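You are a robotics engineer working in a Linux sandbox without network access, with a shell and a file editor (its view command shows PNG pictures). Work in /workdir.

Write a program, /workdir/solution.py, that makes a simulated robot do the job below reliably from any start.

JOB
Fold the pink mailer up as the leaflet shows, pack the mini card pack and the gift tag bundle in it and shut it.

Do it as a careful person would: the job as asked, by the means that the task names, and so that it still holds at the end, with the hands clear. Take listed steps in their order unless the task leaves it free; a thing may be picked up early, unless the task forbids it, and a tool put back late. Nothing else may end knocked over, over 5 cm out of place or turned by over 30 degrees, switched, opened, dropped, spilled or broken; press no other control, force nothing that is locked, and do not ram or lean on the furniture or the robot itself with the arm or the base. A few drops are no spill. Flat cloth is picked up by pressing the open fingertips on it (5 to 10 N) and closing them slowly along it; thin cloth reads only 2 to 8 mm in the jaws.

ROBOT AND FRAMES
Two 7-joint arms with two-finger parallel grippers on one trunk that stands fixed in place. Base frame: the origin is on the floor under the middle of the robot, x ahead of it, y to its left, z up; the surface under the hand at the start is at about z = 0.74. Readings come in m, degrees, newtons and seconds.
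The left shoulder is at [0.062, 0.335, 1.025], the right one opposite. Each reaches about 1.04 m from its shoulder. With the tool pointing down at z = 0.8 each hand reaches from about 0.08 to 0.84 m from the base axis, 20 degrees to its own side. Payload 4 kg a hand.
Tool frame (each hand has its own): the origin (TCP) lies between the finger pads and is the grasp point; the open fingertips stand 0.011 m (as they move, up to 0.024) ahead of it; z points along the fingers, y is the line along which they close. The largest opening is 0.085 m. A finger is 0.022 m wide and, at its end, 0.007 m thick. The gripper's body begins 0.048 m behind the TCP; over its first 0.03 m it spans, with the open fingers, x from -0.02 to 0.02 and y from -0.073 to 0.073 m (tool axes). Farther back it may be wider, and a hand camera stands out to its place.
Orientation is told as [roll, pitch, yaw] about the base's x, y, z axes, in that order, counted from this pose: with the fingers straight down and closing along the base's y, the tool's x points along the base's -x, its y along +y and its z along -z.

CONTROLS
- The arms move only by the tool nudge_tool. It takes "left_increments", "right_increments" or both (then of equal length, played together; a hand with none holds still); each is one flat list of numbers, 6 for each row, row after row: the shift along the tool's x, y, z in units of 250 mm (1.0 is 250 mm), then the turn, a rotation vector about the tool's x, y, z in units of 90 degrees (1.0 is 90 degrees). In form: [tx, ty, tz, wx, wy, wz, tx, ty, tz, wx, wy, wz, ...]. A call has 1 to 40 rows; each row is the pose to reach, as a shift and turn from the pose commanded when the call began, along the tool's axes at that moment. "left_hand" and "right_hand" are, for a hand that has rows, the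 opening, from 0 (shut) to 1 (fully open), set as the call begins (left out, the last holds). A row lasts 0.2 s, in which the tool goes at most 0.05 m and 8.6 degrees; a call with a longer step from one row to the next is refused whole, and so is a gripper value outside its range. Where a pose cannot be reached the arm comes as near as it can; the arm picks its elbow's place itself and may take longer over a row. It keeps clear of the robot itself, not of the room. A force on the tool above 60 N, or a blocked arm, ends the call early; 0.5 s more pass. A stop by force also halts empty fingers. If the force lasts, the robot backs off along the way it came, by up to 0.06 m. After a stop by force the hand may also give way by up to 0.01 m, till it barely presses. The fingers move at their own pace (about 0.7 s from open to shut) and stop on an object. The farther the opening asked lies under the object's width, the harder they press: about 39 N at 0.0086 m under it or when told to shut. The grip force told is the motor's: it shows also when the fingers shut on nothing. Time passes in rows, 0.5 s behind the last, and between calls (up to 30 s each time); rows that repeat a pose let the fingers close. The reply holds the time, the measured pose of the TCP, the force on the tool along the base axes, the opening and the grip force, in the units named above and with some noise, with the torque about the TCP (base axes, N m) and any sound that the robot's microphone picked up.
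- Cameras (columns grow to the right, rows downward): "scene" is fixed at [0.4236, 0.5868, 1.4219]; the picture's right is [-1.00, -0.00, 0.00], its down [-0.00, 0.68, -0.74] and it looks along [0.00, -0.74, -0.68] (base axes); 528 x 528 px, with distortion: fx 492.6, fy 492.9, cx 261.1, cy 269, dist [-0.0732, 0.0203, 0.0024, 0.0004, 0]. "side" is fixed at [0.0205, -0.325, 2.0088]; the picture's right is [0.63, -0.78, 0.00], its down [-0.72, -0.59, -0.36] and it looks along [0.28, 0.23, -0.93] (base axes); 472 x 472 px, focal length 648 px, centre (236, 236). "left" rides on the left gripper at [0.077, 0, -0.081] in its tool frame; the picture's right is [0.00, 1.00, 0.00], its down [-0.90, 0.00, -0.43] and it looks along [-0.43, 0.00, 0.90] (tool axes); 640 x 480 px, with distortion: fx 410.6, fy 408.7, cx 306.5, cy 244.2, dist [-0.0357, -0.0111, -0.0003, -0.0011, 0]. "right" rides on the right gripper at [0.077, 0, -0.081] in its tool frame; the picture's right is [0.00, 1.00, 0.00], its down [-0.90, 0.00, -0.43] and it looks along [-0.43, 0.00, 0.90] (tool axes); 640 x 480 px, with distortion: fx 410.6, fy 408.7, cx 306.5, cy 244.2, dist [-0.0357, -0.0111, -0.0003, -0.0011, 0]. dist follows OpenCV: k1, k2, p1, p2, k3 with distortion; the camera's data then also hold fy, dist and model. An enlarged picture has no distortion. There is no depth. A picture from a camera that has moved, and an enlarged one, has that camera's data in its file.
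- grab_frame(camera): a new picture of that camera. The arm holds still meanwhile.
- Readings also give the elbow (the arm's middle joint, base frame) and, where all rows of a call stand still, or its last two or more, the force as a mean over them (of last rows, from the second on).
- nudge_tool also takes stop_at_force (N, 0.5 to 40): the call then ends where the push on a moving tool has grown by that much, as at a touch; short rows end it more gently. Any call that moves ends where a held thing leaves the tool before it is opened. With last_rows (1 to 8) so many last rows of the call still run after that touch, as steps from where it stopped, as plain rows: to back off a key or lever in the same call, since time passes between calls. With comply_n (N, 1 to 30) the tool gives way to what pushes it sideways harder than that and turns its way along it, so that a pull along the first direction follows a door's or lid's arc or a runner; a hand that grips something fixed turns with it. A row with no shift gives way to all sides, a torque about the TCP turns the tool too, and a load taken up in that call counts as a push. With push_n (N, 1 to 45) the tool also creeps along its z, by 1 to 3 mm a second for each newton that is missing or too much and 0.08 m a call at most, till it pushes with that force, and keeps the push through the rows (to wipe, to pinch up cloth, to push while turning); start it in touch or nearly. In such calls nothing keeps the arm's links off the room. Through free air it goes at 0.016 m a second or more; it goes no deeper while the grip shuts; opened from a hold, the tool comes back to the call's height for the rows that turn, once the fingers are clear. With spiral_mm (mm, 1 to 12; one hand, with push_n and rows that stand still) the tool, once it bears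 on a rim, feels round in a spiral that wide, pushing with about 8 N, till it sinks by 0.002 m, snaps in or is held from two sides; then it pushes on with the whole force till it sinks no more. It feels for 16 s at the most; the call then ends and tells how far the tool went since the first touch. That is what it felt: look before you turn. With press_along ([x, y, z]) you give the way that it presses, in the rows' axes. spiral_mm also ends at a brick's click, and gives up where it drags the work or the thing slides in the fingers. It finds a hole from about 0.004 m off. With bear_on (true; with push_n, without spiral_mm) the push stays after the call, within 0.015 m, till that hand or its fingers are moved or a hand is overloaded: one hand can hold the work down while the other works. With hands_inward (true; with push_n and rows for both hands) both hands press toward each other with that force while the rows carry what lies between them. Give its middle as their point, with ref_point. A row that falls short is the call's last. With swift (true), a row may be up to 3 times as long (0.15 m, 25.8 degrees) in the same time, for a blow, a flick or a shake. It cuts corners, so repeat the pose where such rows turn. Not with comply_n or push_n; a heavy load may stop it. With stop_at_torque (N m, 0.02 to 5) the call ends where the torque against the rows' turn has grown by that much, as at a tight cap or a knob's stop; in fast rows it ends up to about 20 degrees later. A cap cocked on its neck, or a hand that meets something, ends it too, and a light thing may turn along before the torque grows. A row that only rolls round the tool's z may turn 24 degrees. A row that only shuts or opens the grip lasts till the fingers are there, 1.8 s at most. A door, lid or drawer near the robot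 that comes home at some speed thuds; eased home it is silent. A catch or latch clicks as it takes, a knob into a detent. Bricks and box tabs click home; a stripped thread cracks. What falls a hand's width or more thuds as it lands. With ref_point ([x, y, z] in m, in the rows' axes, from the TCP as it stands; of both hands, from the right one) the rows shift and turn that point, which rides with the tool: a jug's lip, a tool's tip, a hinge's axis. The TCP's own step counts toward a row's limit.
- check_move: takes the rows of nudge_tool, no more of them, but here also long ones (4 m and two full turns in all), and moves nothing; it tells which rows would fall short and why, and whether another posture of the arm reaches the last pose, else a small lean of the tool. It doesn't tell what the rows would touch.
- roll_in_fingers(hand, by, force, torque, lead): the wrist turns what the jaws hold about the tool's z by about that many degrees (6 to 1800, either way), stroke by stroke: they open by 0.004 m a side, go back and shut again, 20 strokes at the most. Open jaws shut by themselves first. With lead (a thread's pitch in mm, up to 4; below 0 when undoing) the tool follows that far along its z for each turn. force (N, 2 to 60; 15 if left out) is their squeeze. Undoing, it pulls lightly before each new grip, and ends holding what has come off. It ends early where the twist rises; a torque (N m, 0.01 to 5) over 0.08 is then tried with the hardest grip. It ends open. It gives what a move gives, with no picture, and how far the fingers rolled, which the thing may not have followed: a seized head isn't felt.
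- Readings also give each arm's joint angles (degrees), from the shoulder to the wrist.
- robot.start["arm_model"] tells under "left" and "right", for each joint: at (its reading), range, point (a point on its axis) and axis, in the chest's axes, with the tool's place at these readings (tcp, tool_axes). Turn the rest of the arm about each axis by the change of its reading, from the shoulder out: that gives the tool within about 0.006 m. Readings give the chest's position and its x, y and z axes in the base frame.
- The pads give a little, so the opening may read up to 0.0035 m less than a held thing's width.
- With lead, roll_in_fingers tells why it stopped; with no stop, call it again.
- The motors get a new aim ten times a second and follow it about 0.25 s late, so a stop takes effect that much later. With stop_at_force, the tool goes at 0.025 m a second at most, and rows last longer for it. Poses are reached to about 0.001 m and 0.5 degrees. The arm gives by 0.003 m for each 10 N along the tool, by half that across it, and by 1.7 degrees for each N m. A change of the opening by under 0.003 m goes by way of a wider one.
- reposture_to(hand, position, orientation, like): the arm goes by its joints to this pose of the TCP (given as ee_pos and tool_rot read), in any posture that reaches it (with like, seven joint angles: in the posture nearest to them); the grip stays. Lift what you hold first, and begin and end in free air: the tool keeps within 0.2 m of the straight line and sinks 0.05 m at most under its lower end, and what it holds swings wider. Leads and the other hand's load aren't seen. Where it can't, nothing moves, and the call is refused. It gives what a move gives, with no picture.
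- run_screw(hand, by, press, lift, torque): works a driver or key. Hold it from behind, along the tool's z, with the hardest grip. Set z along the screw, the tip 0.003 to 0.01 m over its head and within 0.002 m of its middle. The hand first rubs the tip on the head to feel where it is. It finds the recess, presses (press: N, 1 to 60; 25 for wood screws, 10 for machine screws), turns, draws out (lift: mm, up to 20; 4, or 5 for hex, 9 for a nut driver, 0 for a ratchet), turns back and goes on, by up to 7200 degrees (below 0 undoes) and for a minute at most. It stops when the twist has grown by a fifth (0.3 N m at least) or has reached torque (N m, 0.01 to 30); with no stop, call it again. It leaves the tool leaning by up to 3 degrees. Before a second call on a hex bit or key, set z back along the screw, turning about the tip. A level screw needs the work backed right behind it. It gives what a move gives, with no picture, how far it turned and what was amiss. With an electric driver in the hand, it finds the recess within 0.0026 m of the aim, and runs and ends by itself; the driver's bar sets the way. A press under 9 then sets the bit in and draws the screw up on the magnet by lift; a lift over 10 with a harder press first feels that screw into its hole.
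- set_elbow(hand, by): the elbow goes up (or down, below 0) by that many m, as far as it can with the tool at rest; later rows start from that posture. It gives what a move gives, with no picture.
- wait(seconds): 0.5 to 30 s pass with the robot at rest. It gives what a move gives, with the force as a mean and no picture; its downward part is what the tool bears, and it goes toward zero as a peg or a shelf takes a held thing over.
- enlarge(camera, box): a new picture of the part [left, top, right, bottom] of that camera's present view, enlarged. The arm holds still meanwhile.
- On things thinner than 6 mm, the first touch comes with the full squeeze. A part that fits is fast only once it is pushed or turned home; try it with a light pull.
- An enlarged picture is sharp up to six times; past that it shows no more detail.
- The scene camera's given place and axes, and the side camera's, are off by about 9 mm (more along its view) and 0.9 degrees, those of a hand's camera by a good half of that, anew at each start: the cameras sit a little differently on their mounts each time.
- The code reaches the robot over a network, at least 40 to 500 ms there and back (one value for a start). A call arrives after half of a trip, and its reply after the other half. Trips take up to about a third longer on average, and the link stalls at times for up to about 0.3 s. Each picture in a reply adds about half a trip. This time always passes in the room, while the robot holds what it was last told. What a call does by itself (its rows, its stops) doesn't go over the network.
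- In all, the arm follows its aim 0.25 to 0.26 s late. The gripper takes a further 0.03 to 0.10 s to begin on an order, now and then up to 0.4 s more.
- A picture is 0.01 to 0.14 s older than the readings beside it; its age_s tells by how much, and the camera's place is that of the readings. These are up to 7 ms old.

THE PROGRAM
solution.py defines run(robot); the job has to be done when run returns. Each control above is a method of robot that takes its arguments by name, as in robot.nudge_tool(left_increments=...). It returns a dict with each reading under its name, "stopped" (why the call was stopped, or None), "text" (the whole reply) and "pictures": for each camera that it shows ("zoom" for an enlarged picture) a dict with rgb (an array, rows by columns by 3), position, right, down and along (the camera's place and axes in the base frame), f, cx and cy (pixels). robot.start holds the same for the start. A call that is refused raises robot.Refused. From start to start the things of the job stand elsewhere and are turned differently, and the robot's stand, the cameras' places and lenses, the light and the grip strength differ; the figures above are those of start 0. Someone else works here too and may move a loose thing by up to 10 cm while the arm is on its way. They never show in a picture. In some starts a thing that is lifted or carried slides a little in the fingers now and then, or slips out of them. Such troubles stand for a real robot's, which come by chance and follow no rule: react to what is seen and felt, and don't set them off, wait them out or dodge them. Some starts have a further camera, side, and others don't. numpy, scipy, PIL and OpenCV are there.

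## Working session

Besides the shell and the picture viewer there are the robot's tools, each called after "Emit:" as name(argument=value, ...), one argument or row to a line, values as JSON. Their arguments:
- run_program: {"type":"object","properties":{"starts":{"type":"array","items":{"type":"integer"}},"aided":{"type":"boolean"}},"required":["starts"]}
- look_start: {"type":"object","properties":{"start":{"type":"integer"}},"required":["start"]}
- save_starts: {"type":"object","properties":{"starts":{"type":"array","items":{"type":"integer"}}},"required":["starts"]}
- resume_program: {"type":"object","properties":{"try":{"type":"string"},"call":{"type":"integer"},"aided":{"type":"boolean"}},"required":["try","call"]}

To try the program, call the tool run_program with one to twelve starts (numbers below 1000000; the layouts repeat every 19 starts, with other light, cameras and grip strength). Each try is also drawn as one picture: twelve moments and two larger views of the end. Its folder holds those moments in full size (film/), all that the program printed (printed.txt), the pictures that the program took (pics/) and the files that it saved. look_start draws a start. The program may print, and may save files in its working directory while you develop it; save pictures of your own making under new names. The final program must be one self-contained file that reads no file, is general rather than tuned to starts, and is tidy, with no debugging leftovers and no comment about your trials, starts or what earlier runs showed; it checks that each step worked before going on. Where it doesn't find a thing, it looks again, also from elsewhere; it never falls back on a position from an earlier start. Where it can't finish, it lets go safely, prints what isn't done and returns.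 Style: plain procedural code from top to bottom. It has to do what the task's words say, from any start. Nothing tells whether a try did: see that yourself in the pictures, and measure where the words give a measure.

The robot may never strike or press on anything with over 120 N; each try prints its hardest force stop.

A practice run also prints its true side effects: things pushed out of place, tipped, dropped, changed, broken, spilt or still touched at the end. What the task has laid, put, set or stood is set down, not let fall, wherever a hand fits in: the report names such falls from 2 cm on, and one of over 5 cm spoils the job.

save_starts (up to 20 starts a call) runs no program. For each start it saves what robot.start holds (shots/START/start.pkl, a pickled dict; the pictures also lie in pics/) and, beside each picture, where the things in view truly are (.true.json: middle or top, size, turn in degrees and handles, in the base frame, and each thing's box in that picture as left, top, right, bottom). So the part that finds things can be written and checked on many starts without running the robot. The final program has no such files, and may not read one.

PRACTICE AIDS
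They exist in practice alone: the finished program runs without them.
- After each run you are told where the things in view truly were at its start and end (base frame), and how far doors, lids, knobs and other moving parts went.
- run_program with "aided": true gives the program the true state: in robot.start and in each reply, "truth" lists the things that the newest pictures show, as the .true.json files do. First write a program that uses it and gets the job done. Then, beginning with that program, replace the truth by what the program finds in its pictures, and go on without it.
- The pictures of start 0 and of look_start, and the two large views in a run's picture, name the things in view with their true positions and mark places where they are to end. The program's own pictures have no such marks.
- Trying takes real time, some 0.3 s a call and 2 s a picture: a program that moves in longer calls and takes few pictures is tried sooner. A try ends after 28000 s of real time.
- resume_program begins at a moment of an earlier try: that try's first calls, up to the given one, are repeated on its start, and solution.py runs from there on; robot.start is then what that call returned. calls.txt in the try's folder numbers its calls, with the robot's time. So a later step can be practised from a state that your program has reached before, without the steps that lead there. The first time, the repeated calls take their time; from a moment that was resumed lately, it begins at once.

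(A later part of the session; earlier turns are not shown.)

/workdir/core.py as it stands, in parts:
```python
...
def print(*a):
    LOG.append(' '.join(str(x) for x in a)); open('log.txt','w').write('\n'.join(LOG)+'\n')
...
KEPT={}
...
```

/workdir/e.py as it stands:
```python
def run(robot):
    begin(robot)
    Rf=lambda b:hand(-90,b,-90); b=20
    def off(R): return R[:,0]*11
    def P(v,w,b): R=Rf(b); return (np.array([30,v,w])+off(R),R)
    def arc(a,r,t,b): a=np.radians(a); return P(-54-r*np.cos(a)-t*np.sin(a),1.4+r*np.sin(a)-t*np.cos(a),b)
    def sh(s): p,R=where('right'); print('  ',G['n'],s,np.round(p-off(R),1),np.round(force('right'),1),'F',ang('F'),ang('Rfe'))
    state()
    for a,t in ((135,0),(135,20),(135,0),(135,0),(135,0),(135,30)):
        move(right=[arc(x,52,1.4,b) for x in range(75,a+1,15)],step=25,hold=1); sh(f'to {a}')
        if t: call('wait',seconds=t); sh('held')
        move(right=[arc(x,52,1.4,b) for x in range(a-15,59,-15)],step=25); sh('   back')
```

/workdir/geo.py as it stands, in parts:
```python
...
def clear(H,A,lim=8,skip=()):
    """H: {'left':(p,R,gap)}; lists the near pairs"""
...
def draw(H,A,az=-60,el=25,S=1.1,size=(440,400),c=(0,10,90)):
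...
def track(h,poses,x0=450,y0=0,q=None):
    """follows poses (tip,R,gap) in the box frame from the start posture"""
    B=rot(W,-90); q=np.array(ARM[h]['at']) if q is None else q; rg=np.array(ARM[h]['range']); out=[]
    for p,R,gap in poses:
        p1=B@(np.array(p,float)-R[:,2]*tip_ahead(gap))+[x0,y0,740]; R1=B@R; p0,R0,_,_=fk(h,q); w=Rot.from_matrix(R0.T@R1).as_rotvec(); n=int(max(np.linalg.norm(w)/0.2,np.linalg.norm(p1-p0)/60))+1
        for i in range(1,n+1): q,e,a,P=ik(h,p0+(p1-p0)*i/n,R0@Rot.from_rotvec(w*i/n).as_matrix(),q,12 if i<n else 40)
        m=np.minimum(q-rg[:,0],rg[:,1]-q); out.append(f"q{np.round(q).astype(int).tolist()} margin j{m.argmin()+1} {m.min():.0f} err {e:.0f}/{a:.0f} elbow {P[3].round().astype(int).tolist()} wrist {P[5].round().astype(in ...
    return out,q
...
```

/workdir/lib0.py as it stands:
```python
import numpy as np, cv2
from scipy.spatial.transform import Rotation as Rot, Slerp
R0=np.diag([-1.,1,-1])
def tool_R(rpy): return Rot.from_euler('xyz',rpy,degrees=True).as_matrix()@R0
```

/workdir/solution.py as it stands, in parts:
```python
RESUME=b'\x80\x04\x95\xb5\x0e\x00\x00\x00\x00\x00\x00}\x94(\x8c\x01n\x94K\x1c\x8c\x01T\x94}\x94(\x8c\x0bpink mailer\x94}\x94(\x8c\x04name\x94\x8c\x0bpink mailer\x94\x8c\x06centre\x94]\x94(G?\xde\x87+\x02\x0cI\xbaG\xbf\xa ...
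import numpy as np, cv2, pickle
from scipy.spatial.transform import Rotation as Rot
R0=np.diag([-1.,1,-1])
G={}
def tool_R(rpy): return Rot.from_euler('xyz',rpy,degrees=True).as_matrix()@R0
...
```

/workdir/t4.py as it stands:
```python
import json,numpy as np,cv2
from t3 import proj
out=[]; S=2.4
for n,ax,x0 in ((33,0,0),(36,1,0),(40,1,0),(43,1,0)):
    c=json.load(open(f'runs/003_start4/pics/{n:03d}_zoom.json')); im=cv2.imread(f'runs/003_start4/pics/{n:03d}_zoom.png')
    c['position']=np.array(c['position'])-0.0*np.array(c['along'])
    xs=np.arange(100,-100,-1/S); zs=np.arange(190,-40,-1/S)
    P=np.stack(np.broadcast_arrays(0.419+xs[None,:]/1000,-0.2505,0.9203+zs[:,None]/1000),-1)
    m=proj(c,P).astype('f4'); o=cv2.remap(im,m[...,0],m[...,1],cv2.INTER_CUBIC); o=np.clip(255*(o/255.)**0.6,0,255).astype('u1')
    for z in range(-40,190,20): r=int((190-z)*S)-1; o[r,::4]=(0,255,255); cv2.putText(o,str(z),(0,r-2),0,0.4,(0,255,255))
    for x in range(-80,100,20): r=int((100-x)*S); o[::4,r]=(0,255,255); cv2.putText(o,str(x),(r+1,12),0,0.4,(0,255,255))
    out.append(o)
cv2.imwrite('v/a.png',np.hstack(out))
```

View /workdir/v/a.png

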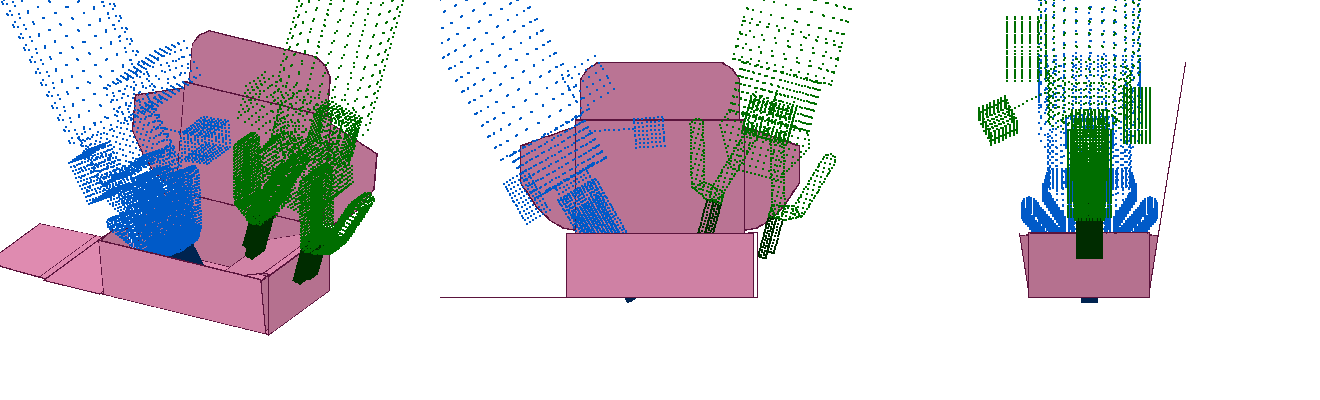

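```bash
cd /workdir && mkdir -p old && mv core.py e.py lib0.py t1.py t4.py t5.py old/ && cat > a_motion.py <<'EOF'
import cv2
import numpy as np
from scipy.optimize import least_squares
from scipy.spatial.transform import Rotation

HANDS = ("left", "right")
SIDE = {"left": -1, "right": 1}
OTHER = {"left": "right", "right": "left"}
U, V, W = np.eye(3)
CARD = 2.8
S = {}


class Failed(Exception):
    """A step that could not be done."""


# ---------------------------------------------------------------- motion

def turn(axis, degrees):
    return Rotation.from_rotvec(np.asarray(axis, float) * np.radians(degrees)).as_matrix()


def sin(degrees):
    return np.sin(np.radians(degrees))


def cos(degrees):
    return np.cos(np.radians(degrees))


def wrap(degrees, period=360):
    return (degrees + period / 2) % period - period / 2


def tip_ahead(gap):
    """How far the fingertips stand ahead of the TCP."""
    return np.sqrt(57.5 ** 2 - (gap / 2 - 5.7) ** 2) - 33.2


def axes_of(pose):
    """Tool axes of a pose, on the hand's own side."""
    twist, out, back = pose[3:]
    upright = np.array([[0, -1, 0], [-1, 0, 0], [0, 0, -1.0]])
    return turn([-back, out, 0], 1) @ turn(W, -twist) @ upright


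def at(point, twist, out=0, back=0, x=0, y=0):
    """The pose that puts the fingertips' point (x, y) at the given place."""
    pose = np.array([*point, twist, out, back], float)
    pose[:3] -= axes_of(pose) @ [x, y, 0]
    return pose


def shifted(pose, *shift):
    return pose + np.r_[shift, np.zeros(6 - len(shift))]


def frame_axes(hand):
    return turn(W, S["frame"][3]) @ np.diag([SIDE[hand], 1, 1])


def to_tool(hand, pose):
    """TCP and tool axes in the base frame."""
    axes = frame_axes(hand) @ axes_of(pose) @ np.diag([1, SIDE[hand], 1])
    tip = S["frame"][:3] + frame_axes(hand) @ pose[:3]
    return tip - axes[:, 2] * tip_ahead(S["gap"][hand]), axes


def to_pose(hand, tcp, axes):
    tip = frame_axes(hand).T @ (tcp + axes[:, 2] * tip_ahead(S["gap"][hand]) - S["frame"][:3])
    axes = frame_axes(hand).T @ axes
    wrist = -axes[:, 2]
    lean = wrist[:2] * np.degrees(np.arccos(min(wrist[2], 1))) / max(np.hypot(*wrist[:2]), 1e-9)
    camera = turn([lean[1], -lean[0], 0], 1) @ axes[:, 0]
    twist = (np.degrees(np.arctan2(-camera[0], -camera[1])) + 50) % 360 - 50
    return np.r_[tip, twist, lean]


def measured(hand):
    reply = S["reply"]
    axes = Rotation.from_euler("xyz", reply[hand + "_tool_rot"], degrees=True).as_matrix() @ np.diag([-1, 1, -1])
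    return np.array(reply[hand + "_ee_pos"]) * 1000, axes


def where(hand):
    return to_pose(hand, *measured(hand))


def aim(hand):
    return to_pose(hand, *S["aim"][hand])


def force(hand):
    return frame_axes(hand).T @ np.array(S["reply"][hand + "_ft_force"])


def width(hand):
    return S["reply"][hand + "_gripper_width"] * 1000


def call(name, **arguments):
    reply = getattr(S["robot"], name)(**arguments)
    if "left_ee_pos" in reply:
        S["reply"] = reply
    return reply


def move(paths, gaps=None, step=45, rest=0, press=None, **options):
    """Lead the hands through their lists of poses together; tell whether they got to the end."""
    paths = dict(paths)
    for hand, gap in (gaps or {}).items():
        paths.setdefault(hand, [aim(hand)])
        S["gap"][hand] = gap
        options[hand + "_hand"] = gap / 85
    rows = {hand: [S["aim"][hand]] for hand in paths}
    for i in range(max(len(path) for path in paths.values())):
        legs = {hand: (to_pose(hand, *rows[hand][-1]), np.asarray(path[min(i, len(path) - 1)], float))
                for hand, path in paths.items()}
        count = 1
        for hand, (a, b) in legs.items():
            tools = [to_tool(hand, a + (b - a) * t) for t in np.linspace(0, 1, 9)]
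            for (p, first), (q, second) in zip(tools, tools[1:]):
                angle = np.degrees(Rotation.from_matrix(first.T @ second).magnitude())
                count = max(count, int(8 * max(np.linalg.norm(q - p) / step, angle / 8.2)) + 1)
        for hand, (a, b) in legs.items():
            rows[hand] += [to_tool(hand, a + (b - a) * (j + 1) / count) for j in range(count)]
    rows = {hand: row[1:] + row[-1:] * rest for hand, row in rows.items()}
    for first in range(0, len(rows[hand]), 40):
        arguments = dict(options)
        for hand in rows:
            origin, axes = S["aim"][hand]
            part = rows[hand][first:first + 40]
            arguments[hand + "_increments"] = [
                float(value) for p, turned in part
                for value in np.r_[axes.T @ (p - origin) / 250,
                                   Rotation.from_matrix(axes.T @ turned).as_rotvec() / (np.pi / 2)]]
            if press is not None:
                arguments["press_along"] = [float(value) for value in axes.T @ frame_axes(hand) @ press]
            S["aim"][hand] = part[-1]
        reply = call("nudge_tool", **arguments)
        short = bool(reply["stopped"]) or "out of reach" in reply["text"]
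        if short or "push_n" in options:
            for hand in rows:
                S["aim"][hand] = measured(hand)
        if short:
            return False
    return True


def begin(robot):
    S.clear()
    S.update(robot=robot, reply=robot.start, frame=np.array([400, 0, 740, -90.0]))
    S["gap"] = {hand: max(0, width(hand)) for hand in HANDS}
    S["aim"] = {hand: measured(hand) for hand in HANDS}
EOF
cat > dev.py <<'EOF'

# ---- dev hooks
import pickle
np.set_printoptions(suppress=True,linewidth=200)
LOG=[]; KEPT={}; T={}; TRACE=[]
def log(*a):
    LOG.append(' '.join(str(x) for x in a).replace(', ',' ')); open('log.txt','w').write('\n'.join(LOG)+'\n')
SH={'front wall':'F','back wall':'B','lid':'lid','tuck flap':'tuck'}
for _s in('left','right'):
    for _a,_b in(('front ear','fe'),('back ear','be'),('outer wall','o'),('wall top','t'),('inner wall','i'),('lid wing','w')): SH[_s+' '+_a]=_s[0].upper()+_b
def note(t):
    if t: T.clear()
    for x in (t['things'] if isinstance(t,dict) else t or []): T[x['name'].replace('pink mailer ','')]=x
def angles(): return {SH[n]:T[n]['now'] for n in SH if n in T}
_call=call
def call(name,**k):
    r=_call(name,**k); S['n']=S.get('n',0)+1; note(r.get('truth'))
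    odd=[l for l in r['text'].split('\n') if not any(l.startswith(s) for s in('clock','left_','right_','chest','left joints','right joints'))]
    if odd and name not in('grab_frame','enlarge'): log('   !',S['n'],[o[:48] if o.startswith('stopped in') and 'as was asked' in o else o[:200] for o in odd])
    if name!='nudge_tool': keep()
    return r
def keep():
    KEPT[S['n']]=pickle.dumps({k:v for k,v in S.items() if k not in('robot','reply')}); pickle.dump(KEPT,open('kept.pkl','wb'))
    TRACE.append(dict(n=S['n'],frame=S['frame'].copy(),tool={h:measured(h) for h in HANDS},gap={h:width(h) for h in HANDS},A=angles(),q={h:S['reply'][h+'_joint angles'] for h in HANDS})); pickle.dump(TRACE,open('trace.pkl','wb'))
_move=move
def move(paths,*a,**k):
    ok=_move(paths,*a,**k); keep()
    if S.get('verbose',True): show('',[h for h in HANDS if h in paths or h in (k.get('gaps') or {})])
    return ok
LAST={}
def show(tag='',hs=HANDS):
    s=f"{S['n']:3d} {S['reply']['clock']:.0f}s {tag}"
    for h in hs:
        p=where(h); s+=f" {h[0].upper()}{np.round(p[:3],1).tolist()}{np.round(p[3:]).astype(int).tolist()} F{np.round(force(h),1).tolist()}"+(f" g{width(h):.0f}" if S['gap'][h] or width(h)>0.5 else '')
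    A=angles(); s+=' '+' '.join(f'{n}={v:.0f}' for n,v in A.items() if abs(v-LAST.get(n,0))>0.9); LAST.update({n:v for n,v in A.items() if abs(v-LAST.get(n,0))>0.9})
    log(s)
def state(cam='side'):
    if cam: call('grab_frame',camera=cam)
    s=' '.join(f'{n}={v:.0f}' for n,v in angles().items() if abs(v)>0.9); m=T.get('pink mailer')
    if m: s+=f" | box {np.round(frame_axes('right').T@(np.array(m['centre'])*1000-S['frame'][:3])).tolist()} yaw {m['yaw']} tilt {m['tilt']}"
    log(S['n'],'   STATE',s)
def true_frame(cam='side'):
    import geo_panels
def reframe(cam='side'):
    if cam: call('grab_frame',camera=cam)
    P={'right inner wall':(183.1,0),'left inner wall':(-183.1,0),'right outer wall':(118,0),'left outer wall':(-118,0),'right wall top':(151,0),'left wall top':(-151,0),'back wall':(0,83.5),'lid':(0,165.4),'tuck flap':(0,243.6),'left back ear':(-108.6,82.1),'right back ear':(108.6,82.1),'pink mailer':(0,0),'left lid wing':(-98.6,166),'right lid wing':(98.6,166)}
    a=[P[k] for k in P if k in T and T[k]['centre'][2]<0.7435]; b=[T[k]['centre'][:2] for k in P if k in T and T[k]['centre'][2]<0.7435]
    Q={'front wall':(0,-54),'back wall':(0,54),'right outer wall':(88.3,0),'left outer wall':(-88.3,0)}
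    a+=[Q[k] for k in Q if k in T]; b+=[T[k]['pivot'][:2] for k in Q if k in T]
    a=np.array(a)@[1,1j]; b=np.array(b)@[1000,1000j]
    if len(a)<3: m=T['pink mailer']; S['frame']=np.array([m['centre'][0]*1000,m['centre'][1]*1000,740,m['yaw']])
    else:
        e=((b-b.mean())*np.conj(a-a.mean())).sum(); e/=abs(e); o=b.mean()-e*a.mean(); S['frame']=np.array([o.real,o.imag,740,np.degrees(np.angle(e))])
    log(S['n'],'   frame',S['frame'].round(1).tolist(),len(a)); keep()
def snap(box,cam='scene'): return call('enlarge',camera=cam,box=box)
def start(robot):
    if 'left_ee_pos' not in robot.start: robot.start.update({k:v for k,v in robot.wait(seconds=0.5).items() if k!='pictures'}); extra=1
    else: extra=0
    begin(robot); S['n']=0; note(robot.start.get('truth'))
    if RESUME: S.update(pickle.loads(RESUME))
    S['n']+=extra
EOF
cat > mk <<'EOF'
#!/usr/bin/env python3
import sys,pickle,glob
res=None
if len(sys.argv)>2:
    d=glob.glob('/workdir/runs/'+(sys.argv[1] if '_' in sys.argv[1] else '%03d_*'%int(sys.argv[1])))[0]; res=pickle.load(open(d+'/kept.pkl','rb'))[int(sys.argv[2])]; print(d)
src=''.join(open(f).read() for f in sorted(glob.glob('/workdir/[a-d]_*.py')))
open('/workdir/solution.py','w').write('RESUME=%r\n'%res+src+open('/workdir/dev.py').read()+open('/workdir/e.py').read())
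compile(open('/workdir/solution.py').read(),'s','exec')
EOF
cat > chk.py <<'EOF'
from geo import *
import a_motion as M
from a_motion import at,shifted,sin,cos
def tool(h,pose):
    m=np.diag([M.SIDE[h],1,1.]); return m@np.array(pose[:3],float),m@M.axes_of(np.array(pose,float))@np.diag([1,M.SIDE[h],1.])
def check(seq,lim=7,pic=(),x0s=(340,460),views=((-60,25),)):
    """seq: list of (right pose, gap, left pose, gap, angles)"""
    ims=[]; Hs=[]
    for r,rg,l,lg,A in seq:
        Hs.append({h:(*tool(h,p),g) for h,p,g in(('right',r,rg),('left',l,lg)) if p is not None})
    ikr={}
    for h,k in(('right',0),('left',2)):
        idx=[i for i,H in enumerate(Hs) if h in H]
        if not idx: continue
        tw=seq[idx[0]][k][3]; pre=[(*tool(h,[120,30,170,t,0,0]),0) for t in np.linspace(0,tw,4)]
        for x0 in x0s:
            o,_=track(h,pre+[Hs[i][h] for i in idx],x0)
            for i,l in zip(idx,o[4:]):
                w=l.split('margin ')[1].split()
                if int(w[1])<12 or w[3]!='0/0': ikr.setdefault(i,[]).append(f'{h[0]}@{x0}:{w[0]} {w[1]} {w[3]}')
    for i,(H,x) in enumerate(zip(Hs,seq)):
        print(i,clear(H,x[4],lim),'|',*ikr.get(i,[]))
        if i in pic: ims+=[draw(H,x[4],*v) for v in views]
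    if ims:
        while len(ims)%4 and len(ims)>4: ims.append(ims[0]*0)
        cv2.imwrite('v/a.png',np.vstack([np.hstack(ims[i:i+4]) for i in range(0,len(ims),4)]))
EOF
cat > t5.py <<'EOF'
from chk import *
def bk(u,r,th,*o): return at((u,54+r*cos(th)+1.4*sin(th),1.4+r*sin(th)-1.4*cos(th)),*o,x=-11)
hl=at((30,177,6.3),0,30); hb=at((45,-20,6.3),0,30); hs=at((180,-10,6.3),0,30)
seq=[(at((127,177,0),270,-6,x=-11),0,hl,0,{}),
 (at((121,177,24),270,-6,x=-11),0,hl,0,dict(Rw=28)),
 (at((124,180,8.5),270,20,x=-11),0,hb,0,dict(Rw=14)),
 (at((118,176,40),270,45,x=-11),0,hb,0,dict(Rw=22,lid=5,B=9)),
 (at((100,168,65),262,62,5,x=-11),0,hb,0,dict(Rw=20,lid=5,B=24)),
 (bk(72,125,45,230,72,22),0,hb,0,dict(Rw=14,lid=4,B=43)),
 (bk(68,120,70,200,60,22),0,hb,0,dict(Rw=14,lid=4,B=68)),
 (bk(65,115,90,180,50,15),0,hb,0,dict(Rw=14,lid=4,B=88)),
 (bk(65,110,100,180,45,10),0,hb,0,dict(Rw=14,lid=4,B=98)),
 (bk(60,70,115,180,35,5),0,hs,0,dict(Rw=14,lid=0,B=115)),
 (bk(50,52,136,180,25,0),0,hs,0,dict(Rw=14,lid=0,B=136)),
]
check(seq,pic=(0,3,4,5,6,7,8,10))
EOF
python3 t5.py
```

```text
0 r:pad+/Rw=-0.2 r:pad-/Rw=-0.2 r:pad-/table=-0.0 r:pad+/table=0.0 l:pad+/lid=0.0 l:pad+/table=2.8 l:pad-/lid=3.5 l:pad-/table=6.3 |
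1 r:pad+/Rw=-0.5 r:pad-/Rw=-0.5 l:pad+/lid=0.0 l:pad+/table=2.8 l:pad-/lid=3.5 l:pad-/table=6.3 |
2 r:pad+/Rw=-0.2 r:pad-/Rw=-0.2 l:pad+/base=0.0 r:pad+/table=1.0 r:pad-/table=1.0 l:pad+/table=2.8 l:pad-/base=3.5 l:pad-/table=6.3 | l@340:j4 9 0/0
3 r:pad+/Rw=-1.4 r:pad-/Rw=-0.4 l:pad+/base=0.0 l:pad+/table=2.8 l:pad-/base=3.5 l:pad-/table=6.3 | l@340:j4 9 0/0
4 r:pad+/Rw=-1.4 l:pad+/base=0.0 r:pad-/Rw=0.0 l:pad+/table=2.8 l:pad-/base=3.5 l:pad-/table=6.3 | l@340:j4 9 0/0
5 r:pad+/Rw=-1.4 r:link+/Rw=-1.3 r:pad+/lid=-1.3 l:pad+/base=0.0 r:pad-/lid=0.2 r:pad-/Rw=0.5 r:link-/Rw=2.3 l:pad+/table=2.8 l:pad-/base=3.5 l:pad-/table=6.3 | l@340:j4 9 0/0
6 r:pad+/lid=-1.3 r:pad+/Rw=-0.3 l:pad+/base=0.0 r:pad-/lid=0.1 r:pad-/Rw=1.9 l:pad+/table=2.8 r:link+/Rw=3.1 l:pad-/base=3.5 r:link-/Rw=4.7 l:pad-/table=6.3 | l@340:j4 9 0/0
7 r:pad+/lid=-1.0 r:pad-/lid=-0.1 l:pad+/base=0.0 r:pad+/Rw=1.6 l:pad+/table=2.8 l:pad-/base=3.5 r:pad-/Rw=3.8 r:link-/Rw=5.6 r:link+/Rw=6.0 l:pad-/table=6.3 | l@340:j4 9 0/0
8 r:pad+/lid=-1.3 l:block/Lw=-1.3 r:pad-/lid=-0.3 l:pad+/base=0.0 r:pad+/Rw=1.3 l:pad+/table=2.8 l:pad-/base=3.5 r:pad-/Rw=4.6 l:pad-/table=6.3 l:block/lid=6.4 r:link+/Rw=6.9 | l@340:j4 9 0/0
9 r:pad+/lid=-1.3 r:pad-/lid=0.0 l:pad+/Li=0.0 l:pad+/table=2.8 r:pad+/Rw=3.3 l:pad-/Li=3.5 r:pad+/B=5.6 l:pad-/table=6.3 | l@340:j4 6 0/0
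10 r:pad+/B=-1.3 l:pad+/Li=0.0 r:pad-/B=0.0 l:pad+/table=2.8 l:pad-/Li=3.5 r:pad-/lid=5.0 r:pad+/lid=5.0 l:pad-/table=6.3 | l@340:j4 6 0/0
```

View /workdir/v/a.png

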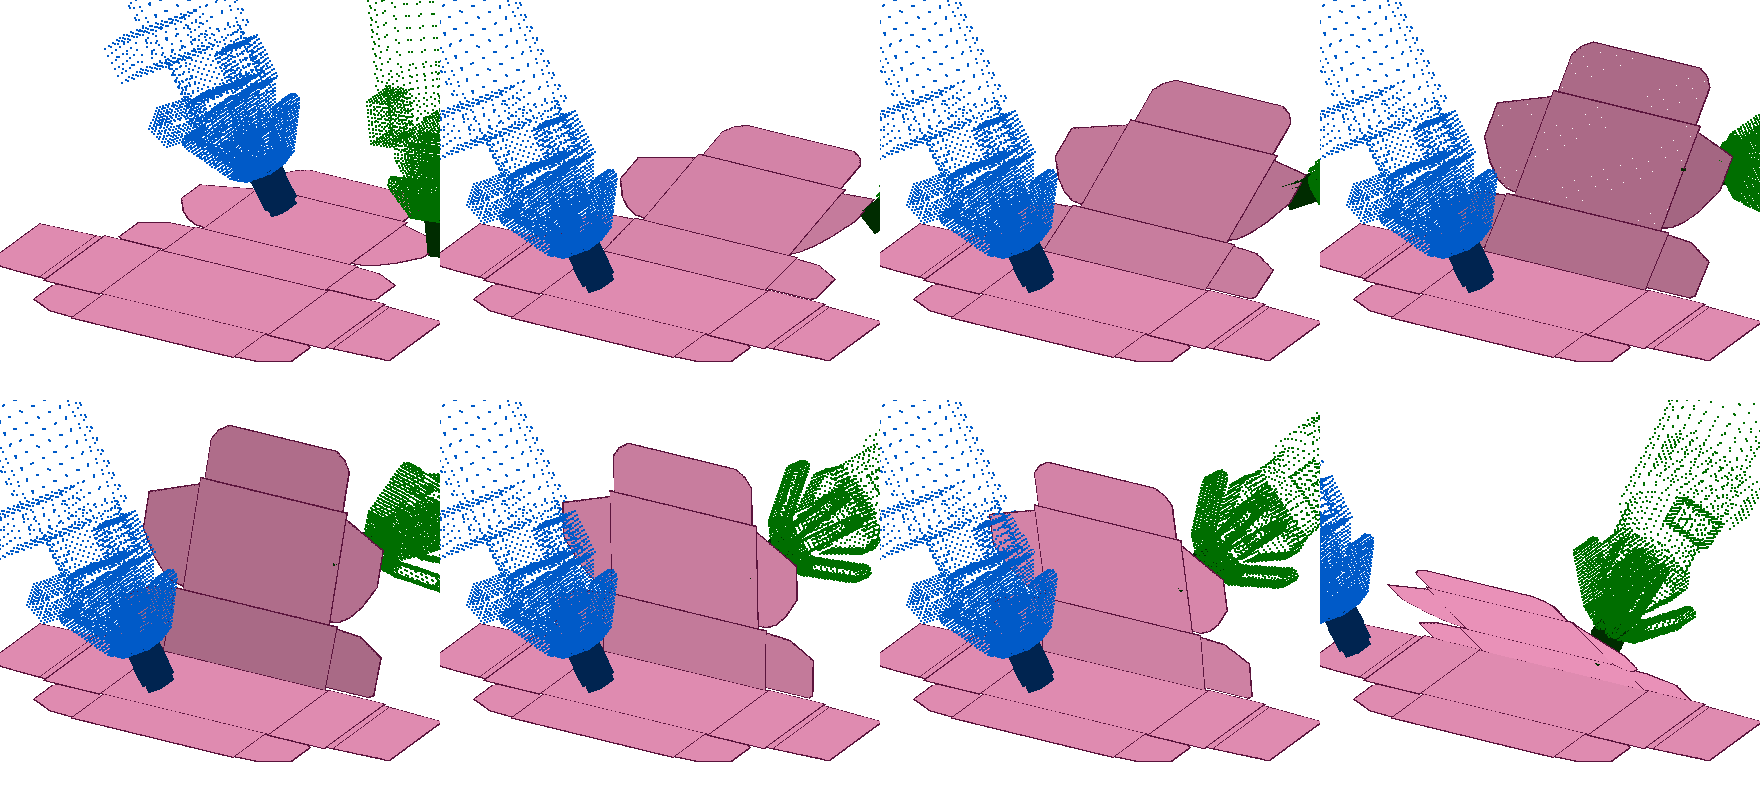

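```bash
cd /workdir && cat > c_ops.py <<'EOF'


# ---------------------------------------------------------------- folding

def hold_down(hand, pose, newtons):
    """Press the card on the table with the shut fingers, from just above."""
    move({hand: [shifted(pose, 0, 0, 3)]}, step=20)
    move({hand: [aim(hand)]}, rest=7, press=-W, push_n=newtons, comply_n=2)


def pry(hand, edge, inward, twist, side, radius, newtons, angles):
    """Bend a flat panel up: press a fingertip's side against its edge and lift it by friction."""
    lean = 6 * inward[:2]
    start = at(edge - 0.7 * W, twist, *lean, x=side)
    move({hand: [shifted(start, *(5 * W - 5 * inward))]}, step=25)
    move({hand: [shifted(start, *(-5 * inward)), shifted(start, *(inward * newtons / 2.4))]}, step=3)
    move({hand: [aim(hand)]}, rest=1, press=inward, push_n=newtons)
    for first, last in zip(angles, angles[1:]):
        here = aim(hand)
        arc = [radius * (inward * (cos(first) - cos(a)) + W * (sin(a) - sin(first)))
               for a in np.linspace(first, last, 3)[1:]]
        move({hand: [shifted(here, *point) for point in arc]}, step=8, press=inward, push_n=newtons)


def behind(u, radius, angle, twist, out, back):
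    """Fingertips on the outer face of the back wall or lid, with the wall at this angle."""
    return at((u, 54 + radius * cos(angle) + 1.4 * sin(angle), 1.4 + radius * sin(angle) - 1.4 * cos(angle)),
              twist, out, back, x=-11)


def before(u, radius, angle, back):
    """Fingertips on the outer face of the front wall, with the wall at this angle."""
    return at((u, -54 - radius * cos(angle) - 1.4 * sin(angle), 1.4 + radius * sin(angle) - 1.4 * cos(angle)),
              0, 0, back, x=-11)


def raise_back_wall():
    on_lid, on_base, on_side = at((30, 177, 6.3), 0, 30), at((45, -22, 6.3), 0, 30), at((180, -10, 6.3), 0, 30)
    move({"left": [shifted(on_lid, 0, 0, 40)], "right": [at((160, 120, 120), 270), at((135, 177, 30), 270, -6, x=-11)]},
         gaps={"left": 0, "right": 0})
    hold_down("left", on_lid, 25)
    pry("right", np.array([127, 177, 0.0]), -U, 270, -11, 50, 8, (0, 10, 20, 30))
    move({"right": [shifted(aim("right"), 16, 0, -8), at((135, 180, 12), 270, 20, x=-11)]}, step=15)
    move({"left": [shifted(on_lid, 0, 0, 25), shifted(on_base, 0, 0, 25)]})
    hold_down("left", on_base, 25)
    move({"right": [at((135, 180, 8.3), 270, 20, x=-11), at((122, 180, 8.3), 270, 20, x=-11)]}, step=8)
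    path = [at((118, 176, 40), 270, 45, x=-11), at((100, 168, 65), 262, 62, 5, x=-11),
            behind(72, 125, 45, 230, 72, 22), behind(68, 120, 70, 200, 60, 22), behind(65, 115, 90, 180, 50, 15)]
    for p in path: move({"right": [p]}, step=20)
    move({"right": [behind(68, 120, 70, 190, 55, 18), behind(72, 125, 47, 200, 68, 25)]}, step=20)
    move({"left": [shifted(on_base, 0, 0, 25), shifted(on_side, 0, 0, 25)]})
    hold_down("left", on_side, 25)
    move({"right": [behind(68, 120, 70, 190, 55, 18), behind(65, 110, 92, 180, 48, 15),
                    behind(60, 75, 115, 180, 35, 5), behind(50, 54, 128, 180, 25, 0), behind(50, 52, 139, 180, 25, 0)]}, step=20)
    call("wait", seconds=10)
    move({"right": [behind(55, 60, 115, 180, 30, 8), behind(62, 90, 95, 180, 42, 14), behind(65, 110, 72, 180, 50, 18)]}, step=20)


def raise_front_wall():
    on_base = at((42, 6, 6.3), 0, 30)
    move({"left": [shifted(aim("left"), 0, 0, 25), shifted(on_base, 40, -5, 25), shifted(on_base, 0, 0, 15)],
          "right": [at((200, 110, 110), 180, 40, 10), at((220, -20, 120), 90, 15), at((120, -110, 80), 0),
                    at((35, -120, 25), 0, 0, 6, x=-11)]})
    hold_down("left", on_base, 32)
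    pry("right", np.array([35, -113, 0.0]), V, 0, -11, 59, 12, (0, 10, 20, 30))
    move({"right": [shifted(aim("right"), 0, -16, -8), at((35, -123, 12), 0, 0, -20, x=-11)]}, step=15)
    move({"right": [at((35, -123, 8.5), 0, 0, -20, x=-11), at((35, -108, 8.5), 0, 0, -20, x=-11)]}, step=8)
    move({"right": [before(35, 52, a, -20) for a in (20, 35, 50, 65, 80, 95, 110, 125, 138)]}, step=15)
    call("wait", seconds=10)
    move({"right": [before(35, 52, a, -20) for a in (120, 100, 80, 60)]}, step=20)
EOF
cat > e.py <<'EOF'
def run(robot):
    start(robot); reframe(None)
    f0=S['frame'].copy(); f1=np.array([440,0,740,-90.]); S['frame']=f1
    def P(h,f,w): return at(frame_axes(h).T@(f[:3]+turn(W,f[3])@[SIDE[h]*180,0,w]-f1[:3]),0)
    move({h:[P(h,f0,30)] for h in HANDS},gaps={h:0 for h in HANDS})
    move({h:[P(h,f0,5)] for h in HANDS},step=15)
    move({h:[aim(h)] for h in HANDS},rest=3,push_n=10)
    move({h:[shifted(aim(h),*(P(h,f1,0)-P(h,f0,0)))] for h in HANDS},step=15,push_n=10)
    move({h:[shifted(aim(h),0,0,40)] for h in HANDS})
    reframe()
    raise_back_wall(); state()
    raise_front_wall(); state()
EOF
./mk
```

```text
(no output)
```

Emit:
run_program(
  starts=[5],
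  aided=true,
)

```text
start 5: the program ran to its end; ended at 105 s after 48 calls; force stops 0; side effects: card mailer is still touched; picture: runs/022_start5/film.png
truly, at the start (base frame, m): pink mailer middle [0.475, -0.041, 0.741], turned -86.0 degrees; mini card pack middle [0.557, 0.264, 0.749], turned -24.0 degrees; pink mailer inside top [0.479, -0.041, 0.743], turned -86.0 degrees; gift tag bundle middle [0.515, -0.371, 0.749], turned 172.0 degrees; pink mailer left inner wall middle [0.462, 0.141, 0.741], turned to 0.0 degrees (shut 90.0, open 0.0); pink mailer left wall top middle [0.464, 0.109, 0.741], turned to 0.0 degrees (shut 90.0, open 0.0); pink mailer right front ear middle [0.402, -0.156, 0.741], turned to -0.0 degrees (shut 90.0, open 0.0); pink mailer left outer wall middle [0.466, 0.076, 0.741], turned to -0.0 degrees (shut 90.0, open 0.0); pink mailer right wall top middle [0.487, -0.192, 0.741], turned to 0.0 degrees (shut 90.0, open 0.0); pink mailer right outer wall middle [0.484, -0.159, 0.741], turned to -0.0 degrees (shut 90.0, open 0.0); pink mailer right inner wall middle [0.489, -0.224, 0.741], turned to 0.0 degrees (shut 90.0, open 0.0); pink mailer left front ear middle [0.385, 0.061, 0.741], turned to -0.0 degrees (shut 90.0, open 0.0); pink mailer left back ear middle [0.549, 0.073, 0.741], turned to 0.0 degrees (shut 90.0, open 0.0); pink mailer front wall middle [0.392, -0.048, 0.741], turned to 0.0 degrees (shut 90.0, open 0.0); pink mailer right back ear middle [0.565, -0.144, 0.741], turned to 0.0 degrees (shut 90.0, open 0.0); pink mailer back wall middle [0.559, -0.035, 0.741], turned to -0.0 degrees (shut 90.0, open 0.0)
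truly, at the end (base frame, m): pink mailer middle [0.451, -0.014, 0.741], turned -89.0 degrees; mini card pack middle [0.557, 0.264, 0.749], turned -24.0 degrees; pink mailer inside top [0.455, -0.014, 0.743], turned -89.0 degrees; gift tag bundle middle [0.515, -0.371, 0.749], turned 172.0 degrees; pink mailer left outer wall middle [0.449, 0.104, 0.742], turned to 0.1 degrees (shut 90.0, open 0.0); pink mailer front wall middle [0.368, -0.015, 0.742], turned to 0.0 degrees (shut 90.0, open 0.0); pink mailer left back ear middle [0.531, 0.097, 0.742], turned to 0.1 degrees (shut 90.0, open 0.0); pink mailer back wall middle [0.535, -0.012, 0.741], turned to 0.0 degrees (shut 90.0, open 0.0); pink mailer right front ear middle [0.371, -0.124, 0.742], turned to 0.0 degrees (shut 90.0, open 0.0); pink mailer left wall top middle [0.448, 0.137, 0.742], turned to -0.2 degrees (shut 90.0, open 0.0); pink mailer left front ear middle [0.367, 0.093, 0.742], turned to 0.0 degrees (shut 90.0, open 0.0); pink mailer left inner wall middle [0.447, 0.169, 0.742], turned to 0.2 degrees (shut 90.0, open 0.0); pink mailer right outer wall middle [0.453, -0.132, 0.742], turned to 0.0 degrees (shut 90.0, open 0.0); pink mailer right wall top middle [0.454, -0.165, 0.742], turned to -0.2 degrees (shut 90.0, open 0.0); pink mailer left lid wing middle [0.615, 0.088, 0.742], turned to 0.2 degrees (shut 90.0, open 0.0); pink mailer lid middle [0.616, -0.01, 0.742], turned to -0.0 degrees (shut 90.0, open 0.0)
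truly, parts that move: pink mailer left inner wall turns from 90 (shut) to 0 (open) degrees: 0 at the start, 0 to 0.3 on the way, 0.2 at the end; pink mailer left wall top turns from 90 (shut) to 0 (open) degrees: 0 at the start, -0.3 to 0 on the way, -0.2 at the end; pink mailer right front ear turns from 90 (shut) to 0 (open) degrees: -0 at the start, -0 to -0 on the way, 0 at the end; pink mailer left outer wall turns from 90 (shut) to 0 (open) degrees: -0 at the start, -0 to 0.1 on the way, 0.1 at the end; pink mailer right wall top turns from 90 (shut) to 0 (open) degrees: 0 at the start, -0.3 to 0 on the way, -0.2 at the end; pink mailer right outer wall turns from 90 (shut) to 0 (open) degrees: -0 at the start, -0 to 0.1 on the way, 0 at the end; pink mailer right inner wall turns from 90 (shut) to 0 (open) degrees: 0 at the start, 0 to 0.3 on the way, 0.2 at the end; pink mailer left front ear turns from 90 (shut) to 0 (open) degrees: -0 at the start, -0 to -0 on the way, 0 at the end
```

```bash
cd /workdir && ./lg
```

```text
02:12:49
runs/022_start5
0    frame [475.3 -41.3 740.0 -85.7] 14
  1 2s  L[138.8 21.0 28.8][0 0 0] F[-0.4 -0.6 0.8] R[220.8 48.3 30.7][0 0 0] F[-0.9 0.2 0.4] 
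  2 3s  L[139.0 21.6 4.0][0 0 0] F[0.2 -0.6 0.5] R[220.9 49.3 5.8][0 0 0] F[-0.2 0.1 -0.3] 
  3 5s  L[139.0 22.5 2.6][0 0 0] F[0.4 -1.6 9.1] R[221.4 49.2 2.7][0 0 0] F[0.1 -3.1 10.6] 
  4 6s  L[176.8 2.8 2.6][0 0 0] F[-4.3 1.9 13.5] R[181.7 4.1 2.7][0 0 0] F[3.2 3.4 10.0] 
  5 7s  L[181.9 -0.0 35.0][0 0 0] F[0.3 -0.4 -0.8] R[179.5 -0.6 37.7][0 0 0] F[0.4 -0.1 0.2] 
6    frame [451.9 -14.0 740.0 -89.0] 14
  7 16s  L[34.5 174.1 38.3][0 29 0] F[-1.0 0.1 0.9] R[144.5 173.5 26.3][270 -6 0] F[-0.3 -0.2 1.0] 
  8 17s  L[35.2 173.7 4.2][0 30 0] F[0.9 -2.0 5.1] 
  9 19s  L[35.0 174.1 3.4][0 31 0] F[1.8 -2.3 26.0] 
 10 20s  R[142.2 172.6 0.9][270 -6 0] F[0.7 0.4 2.0] 
 11 22s  R[138.6 174.1 0.9][270 -6 0] F[6.8 -1.6 11.9] 
 12 23s  R[138.5 174.1 0.9][270 -6 0] F[7.9 -1.1 10.9] 
 13 24s  R[138.3 174.3 2.2][270 -6 0] F[8.3 3.6 0.0] Rw=2
 14 25s  R[137.2 173.9 10.8][270 -6 0] F[8.6 0.9 0.3] Rw=11
 15 26s  R[135.2 174.1 18.6][270 -6 0] F[8.9 2.1 0.7] Rw=21
 16 28s  R[136.9 179.1 8.6][270 21 0] F[0.3 -0.5 0.4] Rw=6
 17 30s  L[48.4 -26.3 16.9][0 29 0] F[-0.3 -0.1 0.3] 
 18 31s  L[49.2 -26.3 3.3][0 29 0] F[5.1 -3.5 20.5] 
 19 34s  L[49.2 -26.2 3.2][0 30 0] F[-0.0 0.1 26.7] 
 20 35s  R[124.7 179.4 5.2][270 21 0] F[0.5 -0.3 0.3] Rw=2
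 21 37s  R[118.3 174.9 32.7][270 46 0] F[-0.1 -0.4 -0.1] Rw=4
 22 38s  R[97.1 167.6 57.4][261 63 6] F[-0.5 0.7 -0.3] 
 23 40s  R[65.2 147.6 80.5][229 72 23] F[0.3 0.3 -0.6] 
 24 41s  R[62.4 104.5 109.4][199 61 23] F[0.1 -0.3 0.1] 
 25 43s  R[58.8 64.6 116.6][179 51 16] F[-0.5 -0.7 1.0] 
 26 45s  R[63.1 147.9 85.4][199 69 26] F[0.9 -0.0 -0.6] 
 27 47s  L[184.0 -12.6 19.5][0 30 0] F[-1.3 -0.1 -1.1] 
 28 48s  L[183.8 -13.0 3.7][0 29 0] F[2.4 -1.7 13.1] 
 29 50s  L[183.7 -13.1 3.4][0 30 0] F[0.9 -2.1 26.0] 
 30 53s  R[43.9 24.3 38.7][180 26 0] F[0.2 1.2 0.3] 
 32 67s  R[55.1 99.1 102.9][179 50 19] F[0.4 0.3 0.7] 
33    STATE Rw=4 | box [-0.0 -1.0 2.0] yaw -89.0 tilt 0
 34 75s  L[42.3 4.2 9.7][0 30 0] F[-0.3 -0.4 -0.1] R[30.4 -133.0 30.1][-1 1 6] F[0.5 -1.0 1.2] 
 35 76s  L[42.5 4.5 3.8][0 30 0] F[1.9 -1.8 12.3] 
 36 78s  L[42.6 4.6 3.1][0 31 0] F[1.0 -1.0 30.3] 
 37 79s  R[29.4 -131.7 9.1][-1 0 6] F[-0.1 0.2 0.0] 
 38 81s  R[28.7 -120.2 4.5][-1 0 6] F[-0.4 0.8 0.6] 
 39 82s  R[28.8 -109.9 4.0][-1 1 6] F[-0.0 -0.9 0.5] 
 40 83s  R[28.9 -99.2 14.6][-1 1 6] F[0.0 0.9 0.5] 
 41 84s  R[29.2 -86.6 24.6][-1 1 6] F[0.1 0.7 -0.2] 
 42 86s  R[28.9 -71.4 34.5][-1 1 6] F[-0.2 0.8 0.0] 
 43 89s  R[35.2 -132.4 7.4][0 0 -20] F[-0.1 1.0 0.6] 
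 44 90s  R[34.6 -118.2 3.5][0 0 -20] F[-0.6 0.3 0.4] 
 45 92s  R[35.1 -26.7 31.9][0 0 -20] F[0.4 0.5 0.1] 
 47 105s  R[34.3 -92.3 41.2][0 0 -20] F[-0.2 0.0 0.3] 
48    STATE  | box [-0.0 -1.0 1.0] yaw -89.0 tilt 0
```

```bash
cd /workdir && python3 - <<'EOF'
s=open('a_motion.py').read()
s=s.replace('''    paths = dict(paths)
    for hand, gap''','''    paths = dict(paths)
    for hand in paths:
        if hand in S["loaded"] and np.linalg.norm(force(hand)) < 2.2:
            S["aim"][hand] = measured(hand)
            S["loaded"].discard(hand)
    for hand, gap''')
s=s.replace('''            for hand in rows:
                S["aim"][hand] = measured(hand)
''','''            for hand in rows:
                tcp, axes = measured(hand)
                S["aim"][hand] = tcp - GIVE * np.array(reply[hand + "_ft_force"]), axes
                S["loaded"].add(hand)
''')
s=s.replace("CARD = 2.8\n","CARD = 2.8\nGIVE = 0.5\n").replace("reply=robot.start, frame","reply=robot.start, loaded=set(), frame")
open('a_motion.py','w').write(s)
s=open('c_ops.py').read()
s=s.replace('''    for first, last in zip(angles, angles[1:]):
        here = aim(hand)
        arc = [radius * (inward * (cos(first) - cos(a)) + W * (sin(a) - sin(first)))
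               for a in np.linspace(first, last, 3)[1:]]
        move({hand: [shifted(here, *point) for point in arc]}, step=8, press=inward, push_n=newtons)
''','''    for last in angles:
        first = np.degrees(np.arcsin((where(hand)[2] - start[2] - 0.2 * max(0, force(hand)[2])) / radius))
        here = aim(hand)
        arc = [radius * (inward * (cos(first) - cos(a)) + W * (sin(a) - sin(first)))
               for a in np.linspace(first, last, 3)[1:]]
        middle = (first + last) / 2
        move({hand: [shifted(here, *point) for point in arc]}, step=8,
             press=inward * cos(middle) - W * sin(middle), push_n=newtons)
''').replace("(0, 10, 20, 30)","(10, 21, 32)")
s=s.replace('''move({"right": [shifted(aim("right"), 16, 0, -8), at((135, 180, 12), 270, 20, x=-11)]}, step=15)''','''move({"right": [shifted(aim("right"), 22, 0, -8)]}, step=10)
    move({"right": [at((135, 180, 14), 270, 20, x=-11)]}, step=15)''')
s=s.replace('''move({"right": [shifted(aim("right"), 0, -16, -8), at((35, -123, 12), 0, 0, -20, x=-11)]}, step=15)''','''move({"right": [shifted(aim("right"), 0, -24, -8)]}, step=10)
    move({"right": [at((35, -123, 14), 0, 0, -20, x=-11)]}, step=15)''')
s=s.replace('''def pry(''','''def let_up(hand, height=25):
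    move({hand: [shifted(where(hand), 0, 0, height)]}, step=15)


def pry(''')
s=s.replace('''move({"left": [shifted(on_lid, 0, 0, 25), shifted(on_base, 0, 0, 25)]})''','''let_up("left")
    move({"left": [shifted(on_base, 0, 0, 25)]})''').replace('''move({"left": [shifted(on_base, 0, 0, 25), shifted(on_side, 0, 0, 25)]})''','''let_up("left")
    move({"left": [shifted(on_side, 0, 0, 25)]})''').replace('''    move({"left": [shifted(aim("left"), 0, 0, 25), shifted(on_base, 40''','''    let_up("left")
    move({"left": [shifted(on_base, 40''')
open('c_ops.py','w').write(s)
EOF
cat > e.py <<'EOF'
def run(robot):
    start(robot); S['loaded']=set(HANDS)
    raise_back_wall(); state()
    raise_front_wall(); state()
EOF
./mk 22 6
```

```text
/workdir/runs/022_start5
```

Emit:
resume_program(
  try="runs/022_start5",
  call=6,
  aided=true,
)

```text
start 5: the program ran to its end; ended at 108 s after 47 calls; force stops 0; side effects: card mailer is still touched; picture: runs/023_start5/film.png
truly, at the start (base frame, m): pink mailer middle [0.475, -0.041, 0.741], turned -86.0 degrees; mini card pack middle [0.557, 0.264, 0.749], turned -24.0 degrees; pink mailer inside top [0.479, -0.041, 0.743], turned -86.0 degrees; gift tag bundle middle [0.515, -0.371, 0.749], turned 172.0 degrees; pink mailer left inner wall middle [0.462, 0.141, 0.741], turned to 0.0 degrees (shut 90.0, open 0.0); pink mailer left wall top middle [0.464, 0.109, 0.741], turned to 0.0 degrees (shut 90.0, open 0.0); pink mailer right front ear middle [0.402, -0.156, 0.741], turned to -0.0 degrees (shut 90.0, open 0.0); pink mailer left outer wall middle [0.466, 0.076, 0.741], turned to -0.0 degrees (shut 90.0, open 0.0); pink mailer right wall top middle [0.487, -0.192, 0.741], turned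 to 0.0 degrees (shut 90.0, open 0.0); pink mailer right outer wall middle [0.484, -0.159, 0.741], turned to -0.0 degrees (shut 90.0, open 0.0); pink mailer right inner wall middle [0.489, -0.224, 0.741], turned to 0.0 degrees (shut 90.0, open 0.0); pink mailer left front ear middle [0.385, 0.061, 0.741], turned to -0.0 degrees (shut 90.0, open 0.0); pink mailer left back ear middle [0.549, 0.073, 0.741], turned to 0.0 degrees (shut 90.0, open 0.0); pink mailer front wall middle [0.392, -0.048, 0.741], turned to 0.0 degrees (shut 90.0, open 0.0); pink mailer right back ear middle [0.565, -0.144, 0.741], turned to 0.0 degrees (shut 90.0, open 0.0); pink mailer back wall middle [0.559, -0.035, 0.741], turned to -0.0 degrees (shut 90.0, open 0.0)
truly, at the end (base frame, m): pink mailer middle [0.454, -0.012, 0.741], turned -86.0 degrees; mini card pack middle [0.557, 0.264, 0.749], turned -24.0 degrees; pink mailer inside top [0.458, -0.012, 0.743], turned -86.0 degrees; gift tag bundle middle [0.515, -0.371, 0.749], turned 172.0 degrees; pink mailer left outer wall middle [0.446, 0.106, 0.742], turned to 0.1 degrees (shut 90.0, open 0.0); pink mailer front wall middle [0.371, -0.017, 0.742], turned to 0.0 degrees (shut 90.0, open 0.0); pink mailer left back ear middle [0.529, 0.102, 0.742], turned to 0.2 degrees (shut 90.0, open 0.0); pink mailer back wall middle [0.537, -0.007, 0.742], turned to 0.1 degrees (shut 90.0, open 0.0); pink mailer left wall top middle [0.444, 0.139, 0.742], turned to -0.3 degrees (shut 90.0, open 0.0); pink mailer right front ear middle [0.379, -0.126, 0.742], turned to 0.3 degrees (shut 90.0, open 0.0); pink mailer left front ear middle [0.365, 0.091, 0.742], turned to 0.0 degrees (shut 90.0, open 0.0); pink mailer left inner wall middle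 [0.442, 0.171, 0.742], turned to 0.3 degrees (shut 90.0, open 0.0); pink mailer right outer wall middle [0.461, -0.13, 0.742], turned to 0.4 degrees (shut 90.0, open 0.0); pink mailer left lid wing middle [0.613, 0.097, 0.742], turned to 0.2 degrees (shut 90.0, open 0.0); pink mailer lid middle [0.619, -0.002, 0.742], turned to -0.2 degrees (shut 90.0, open 0.0); pink mailer right wall top middle [0.463, -0.163, 0.742], turned to -0.2 degrees (shut 90.0, open 0.0)
truly, parts that move: pink mailer left inner wall turns from 90 (shut) to 0 (open) degrees: 0 at the start, 0 to 0.4 on the way, 0.3 at the end; pink mailer left wall top turns from 90 (shut) to 0 (open) degrees: 0 at the start, -0.4 to 0 on the way, -0.3 at the end; pink mailer right front ear turns from 90 (shut) to 0 (open) degrees: -0 at the start, -0 to 0.3 on the way, 0.3 at the end; pink mailer left outer wall turns from 90 (shut) to 0 (open) degrees: -0 at the start, -0 to 0.2 on the way, 0.1 at the end; pink mailer right wall top turns from 90 (shut) to 0 (open) degrees: 0 at the start, -0.2 to 0 on the way, -0.2 at the end; pink mailer right outer wall turns from 90 (shut) to 0 (open) degrees: -0 at the start, -0 to 0.4 on the way, 0.4 at the end; pink mailer right inner wall turns from 90 (shut) to 0 (open) degrees: 0 at the start, 0 to 0.3 on the way, 0.2 at the end; pink mailer left front ear turns from 90 (shut) to 0 (open) degrees: -0 at the start, -0 to -0 on the way, 0 at the end
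```

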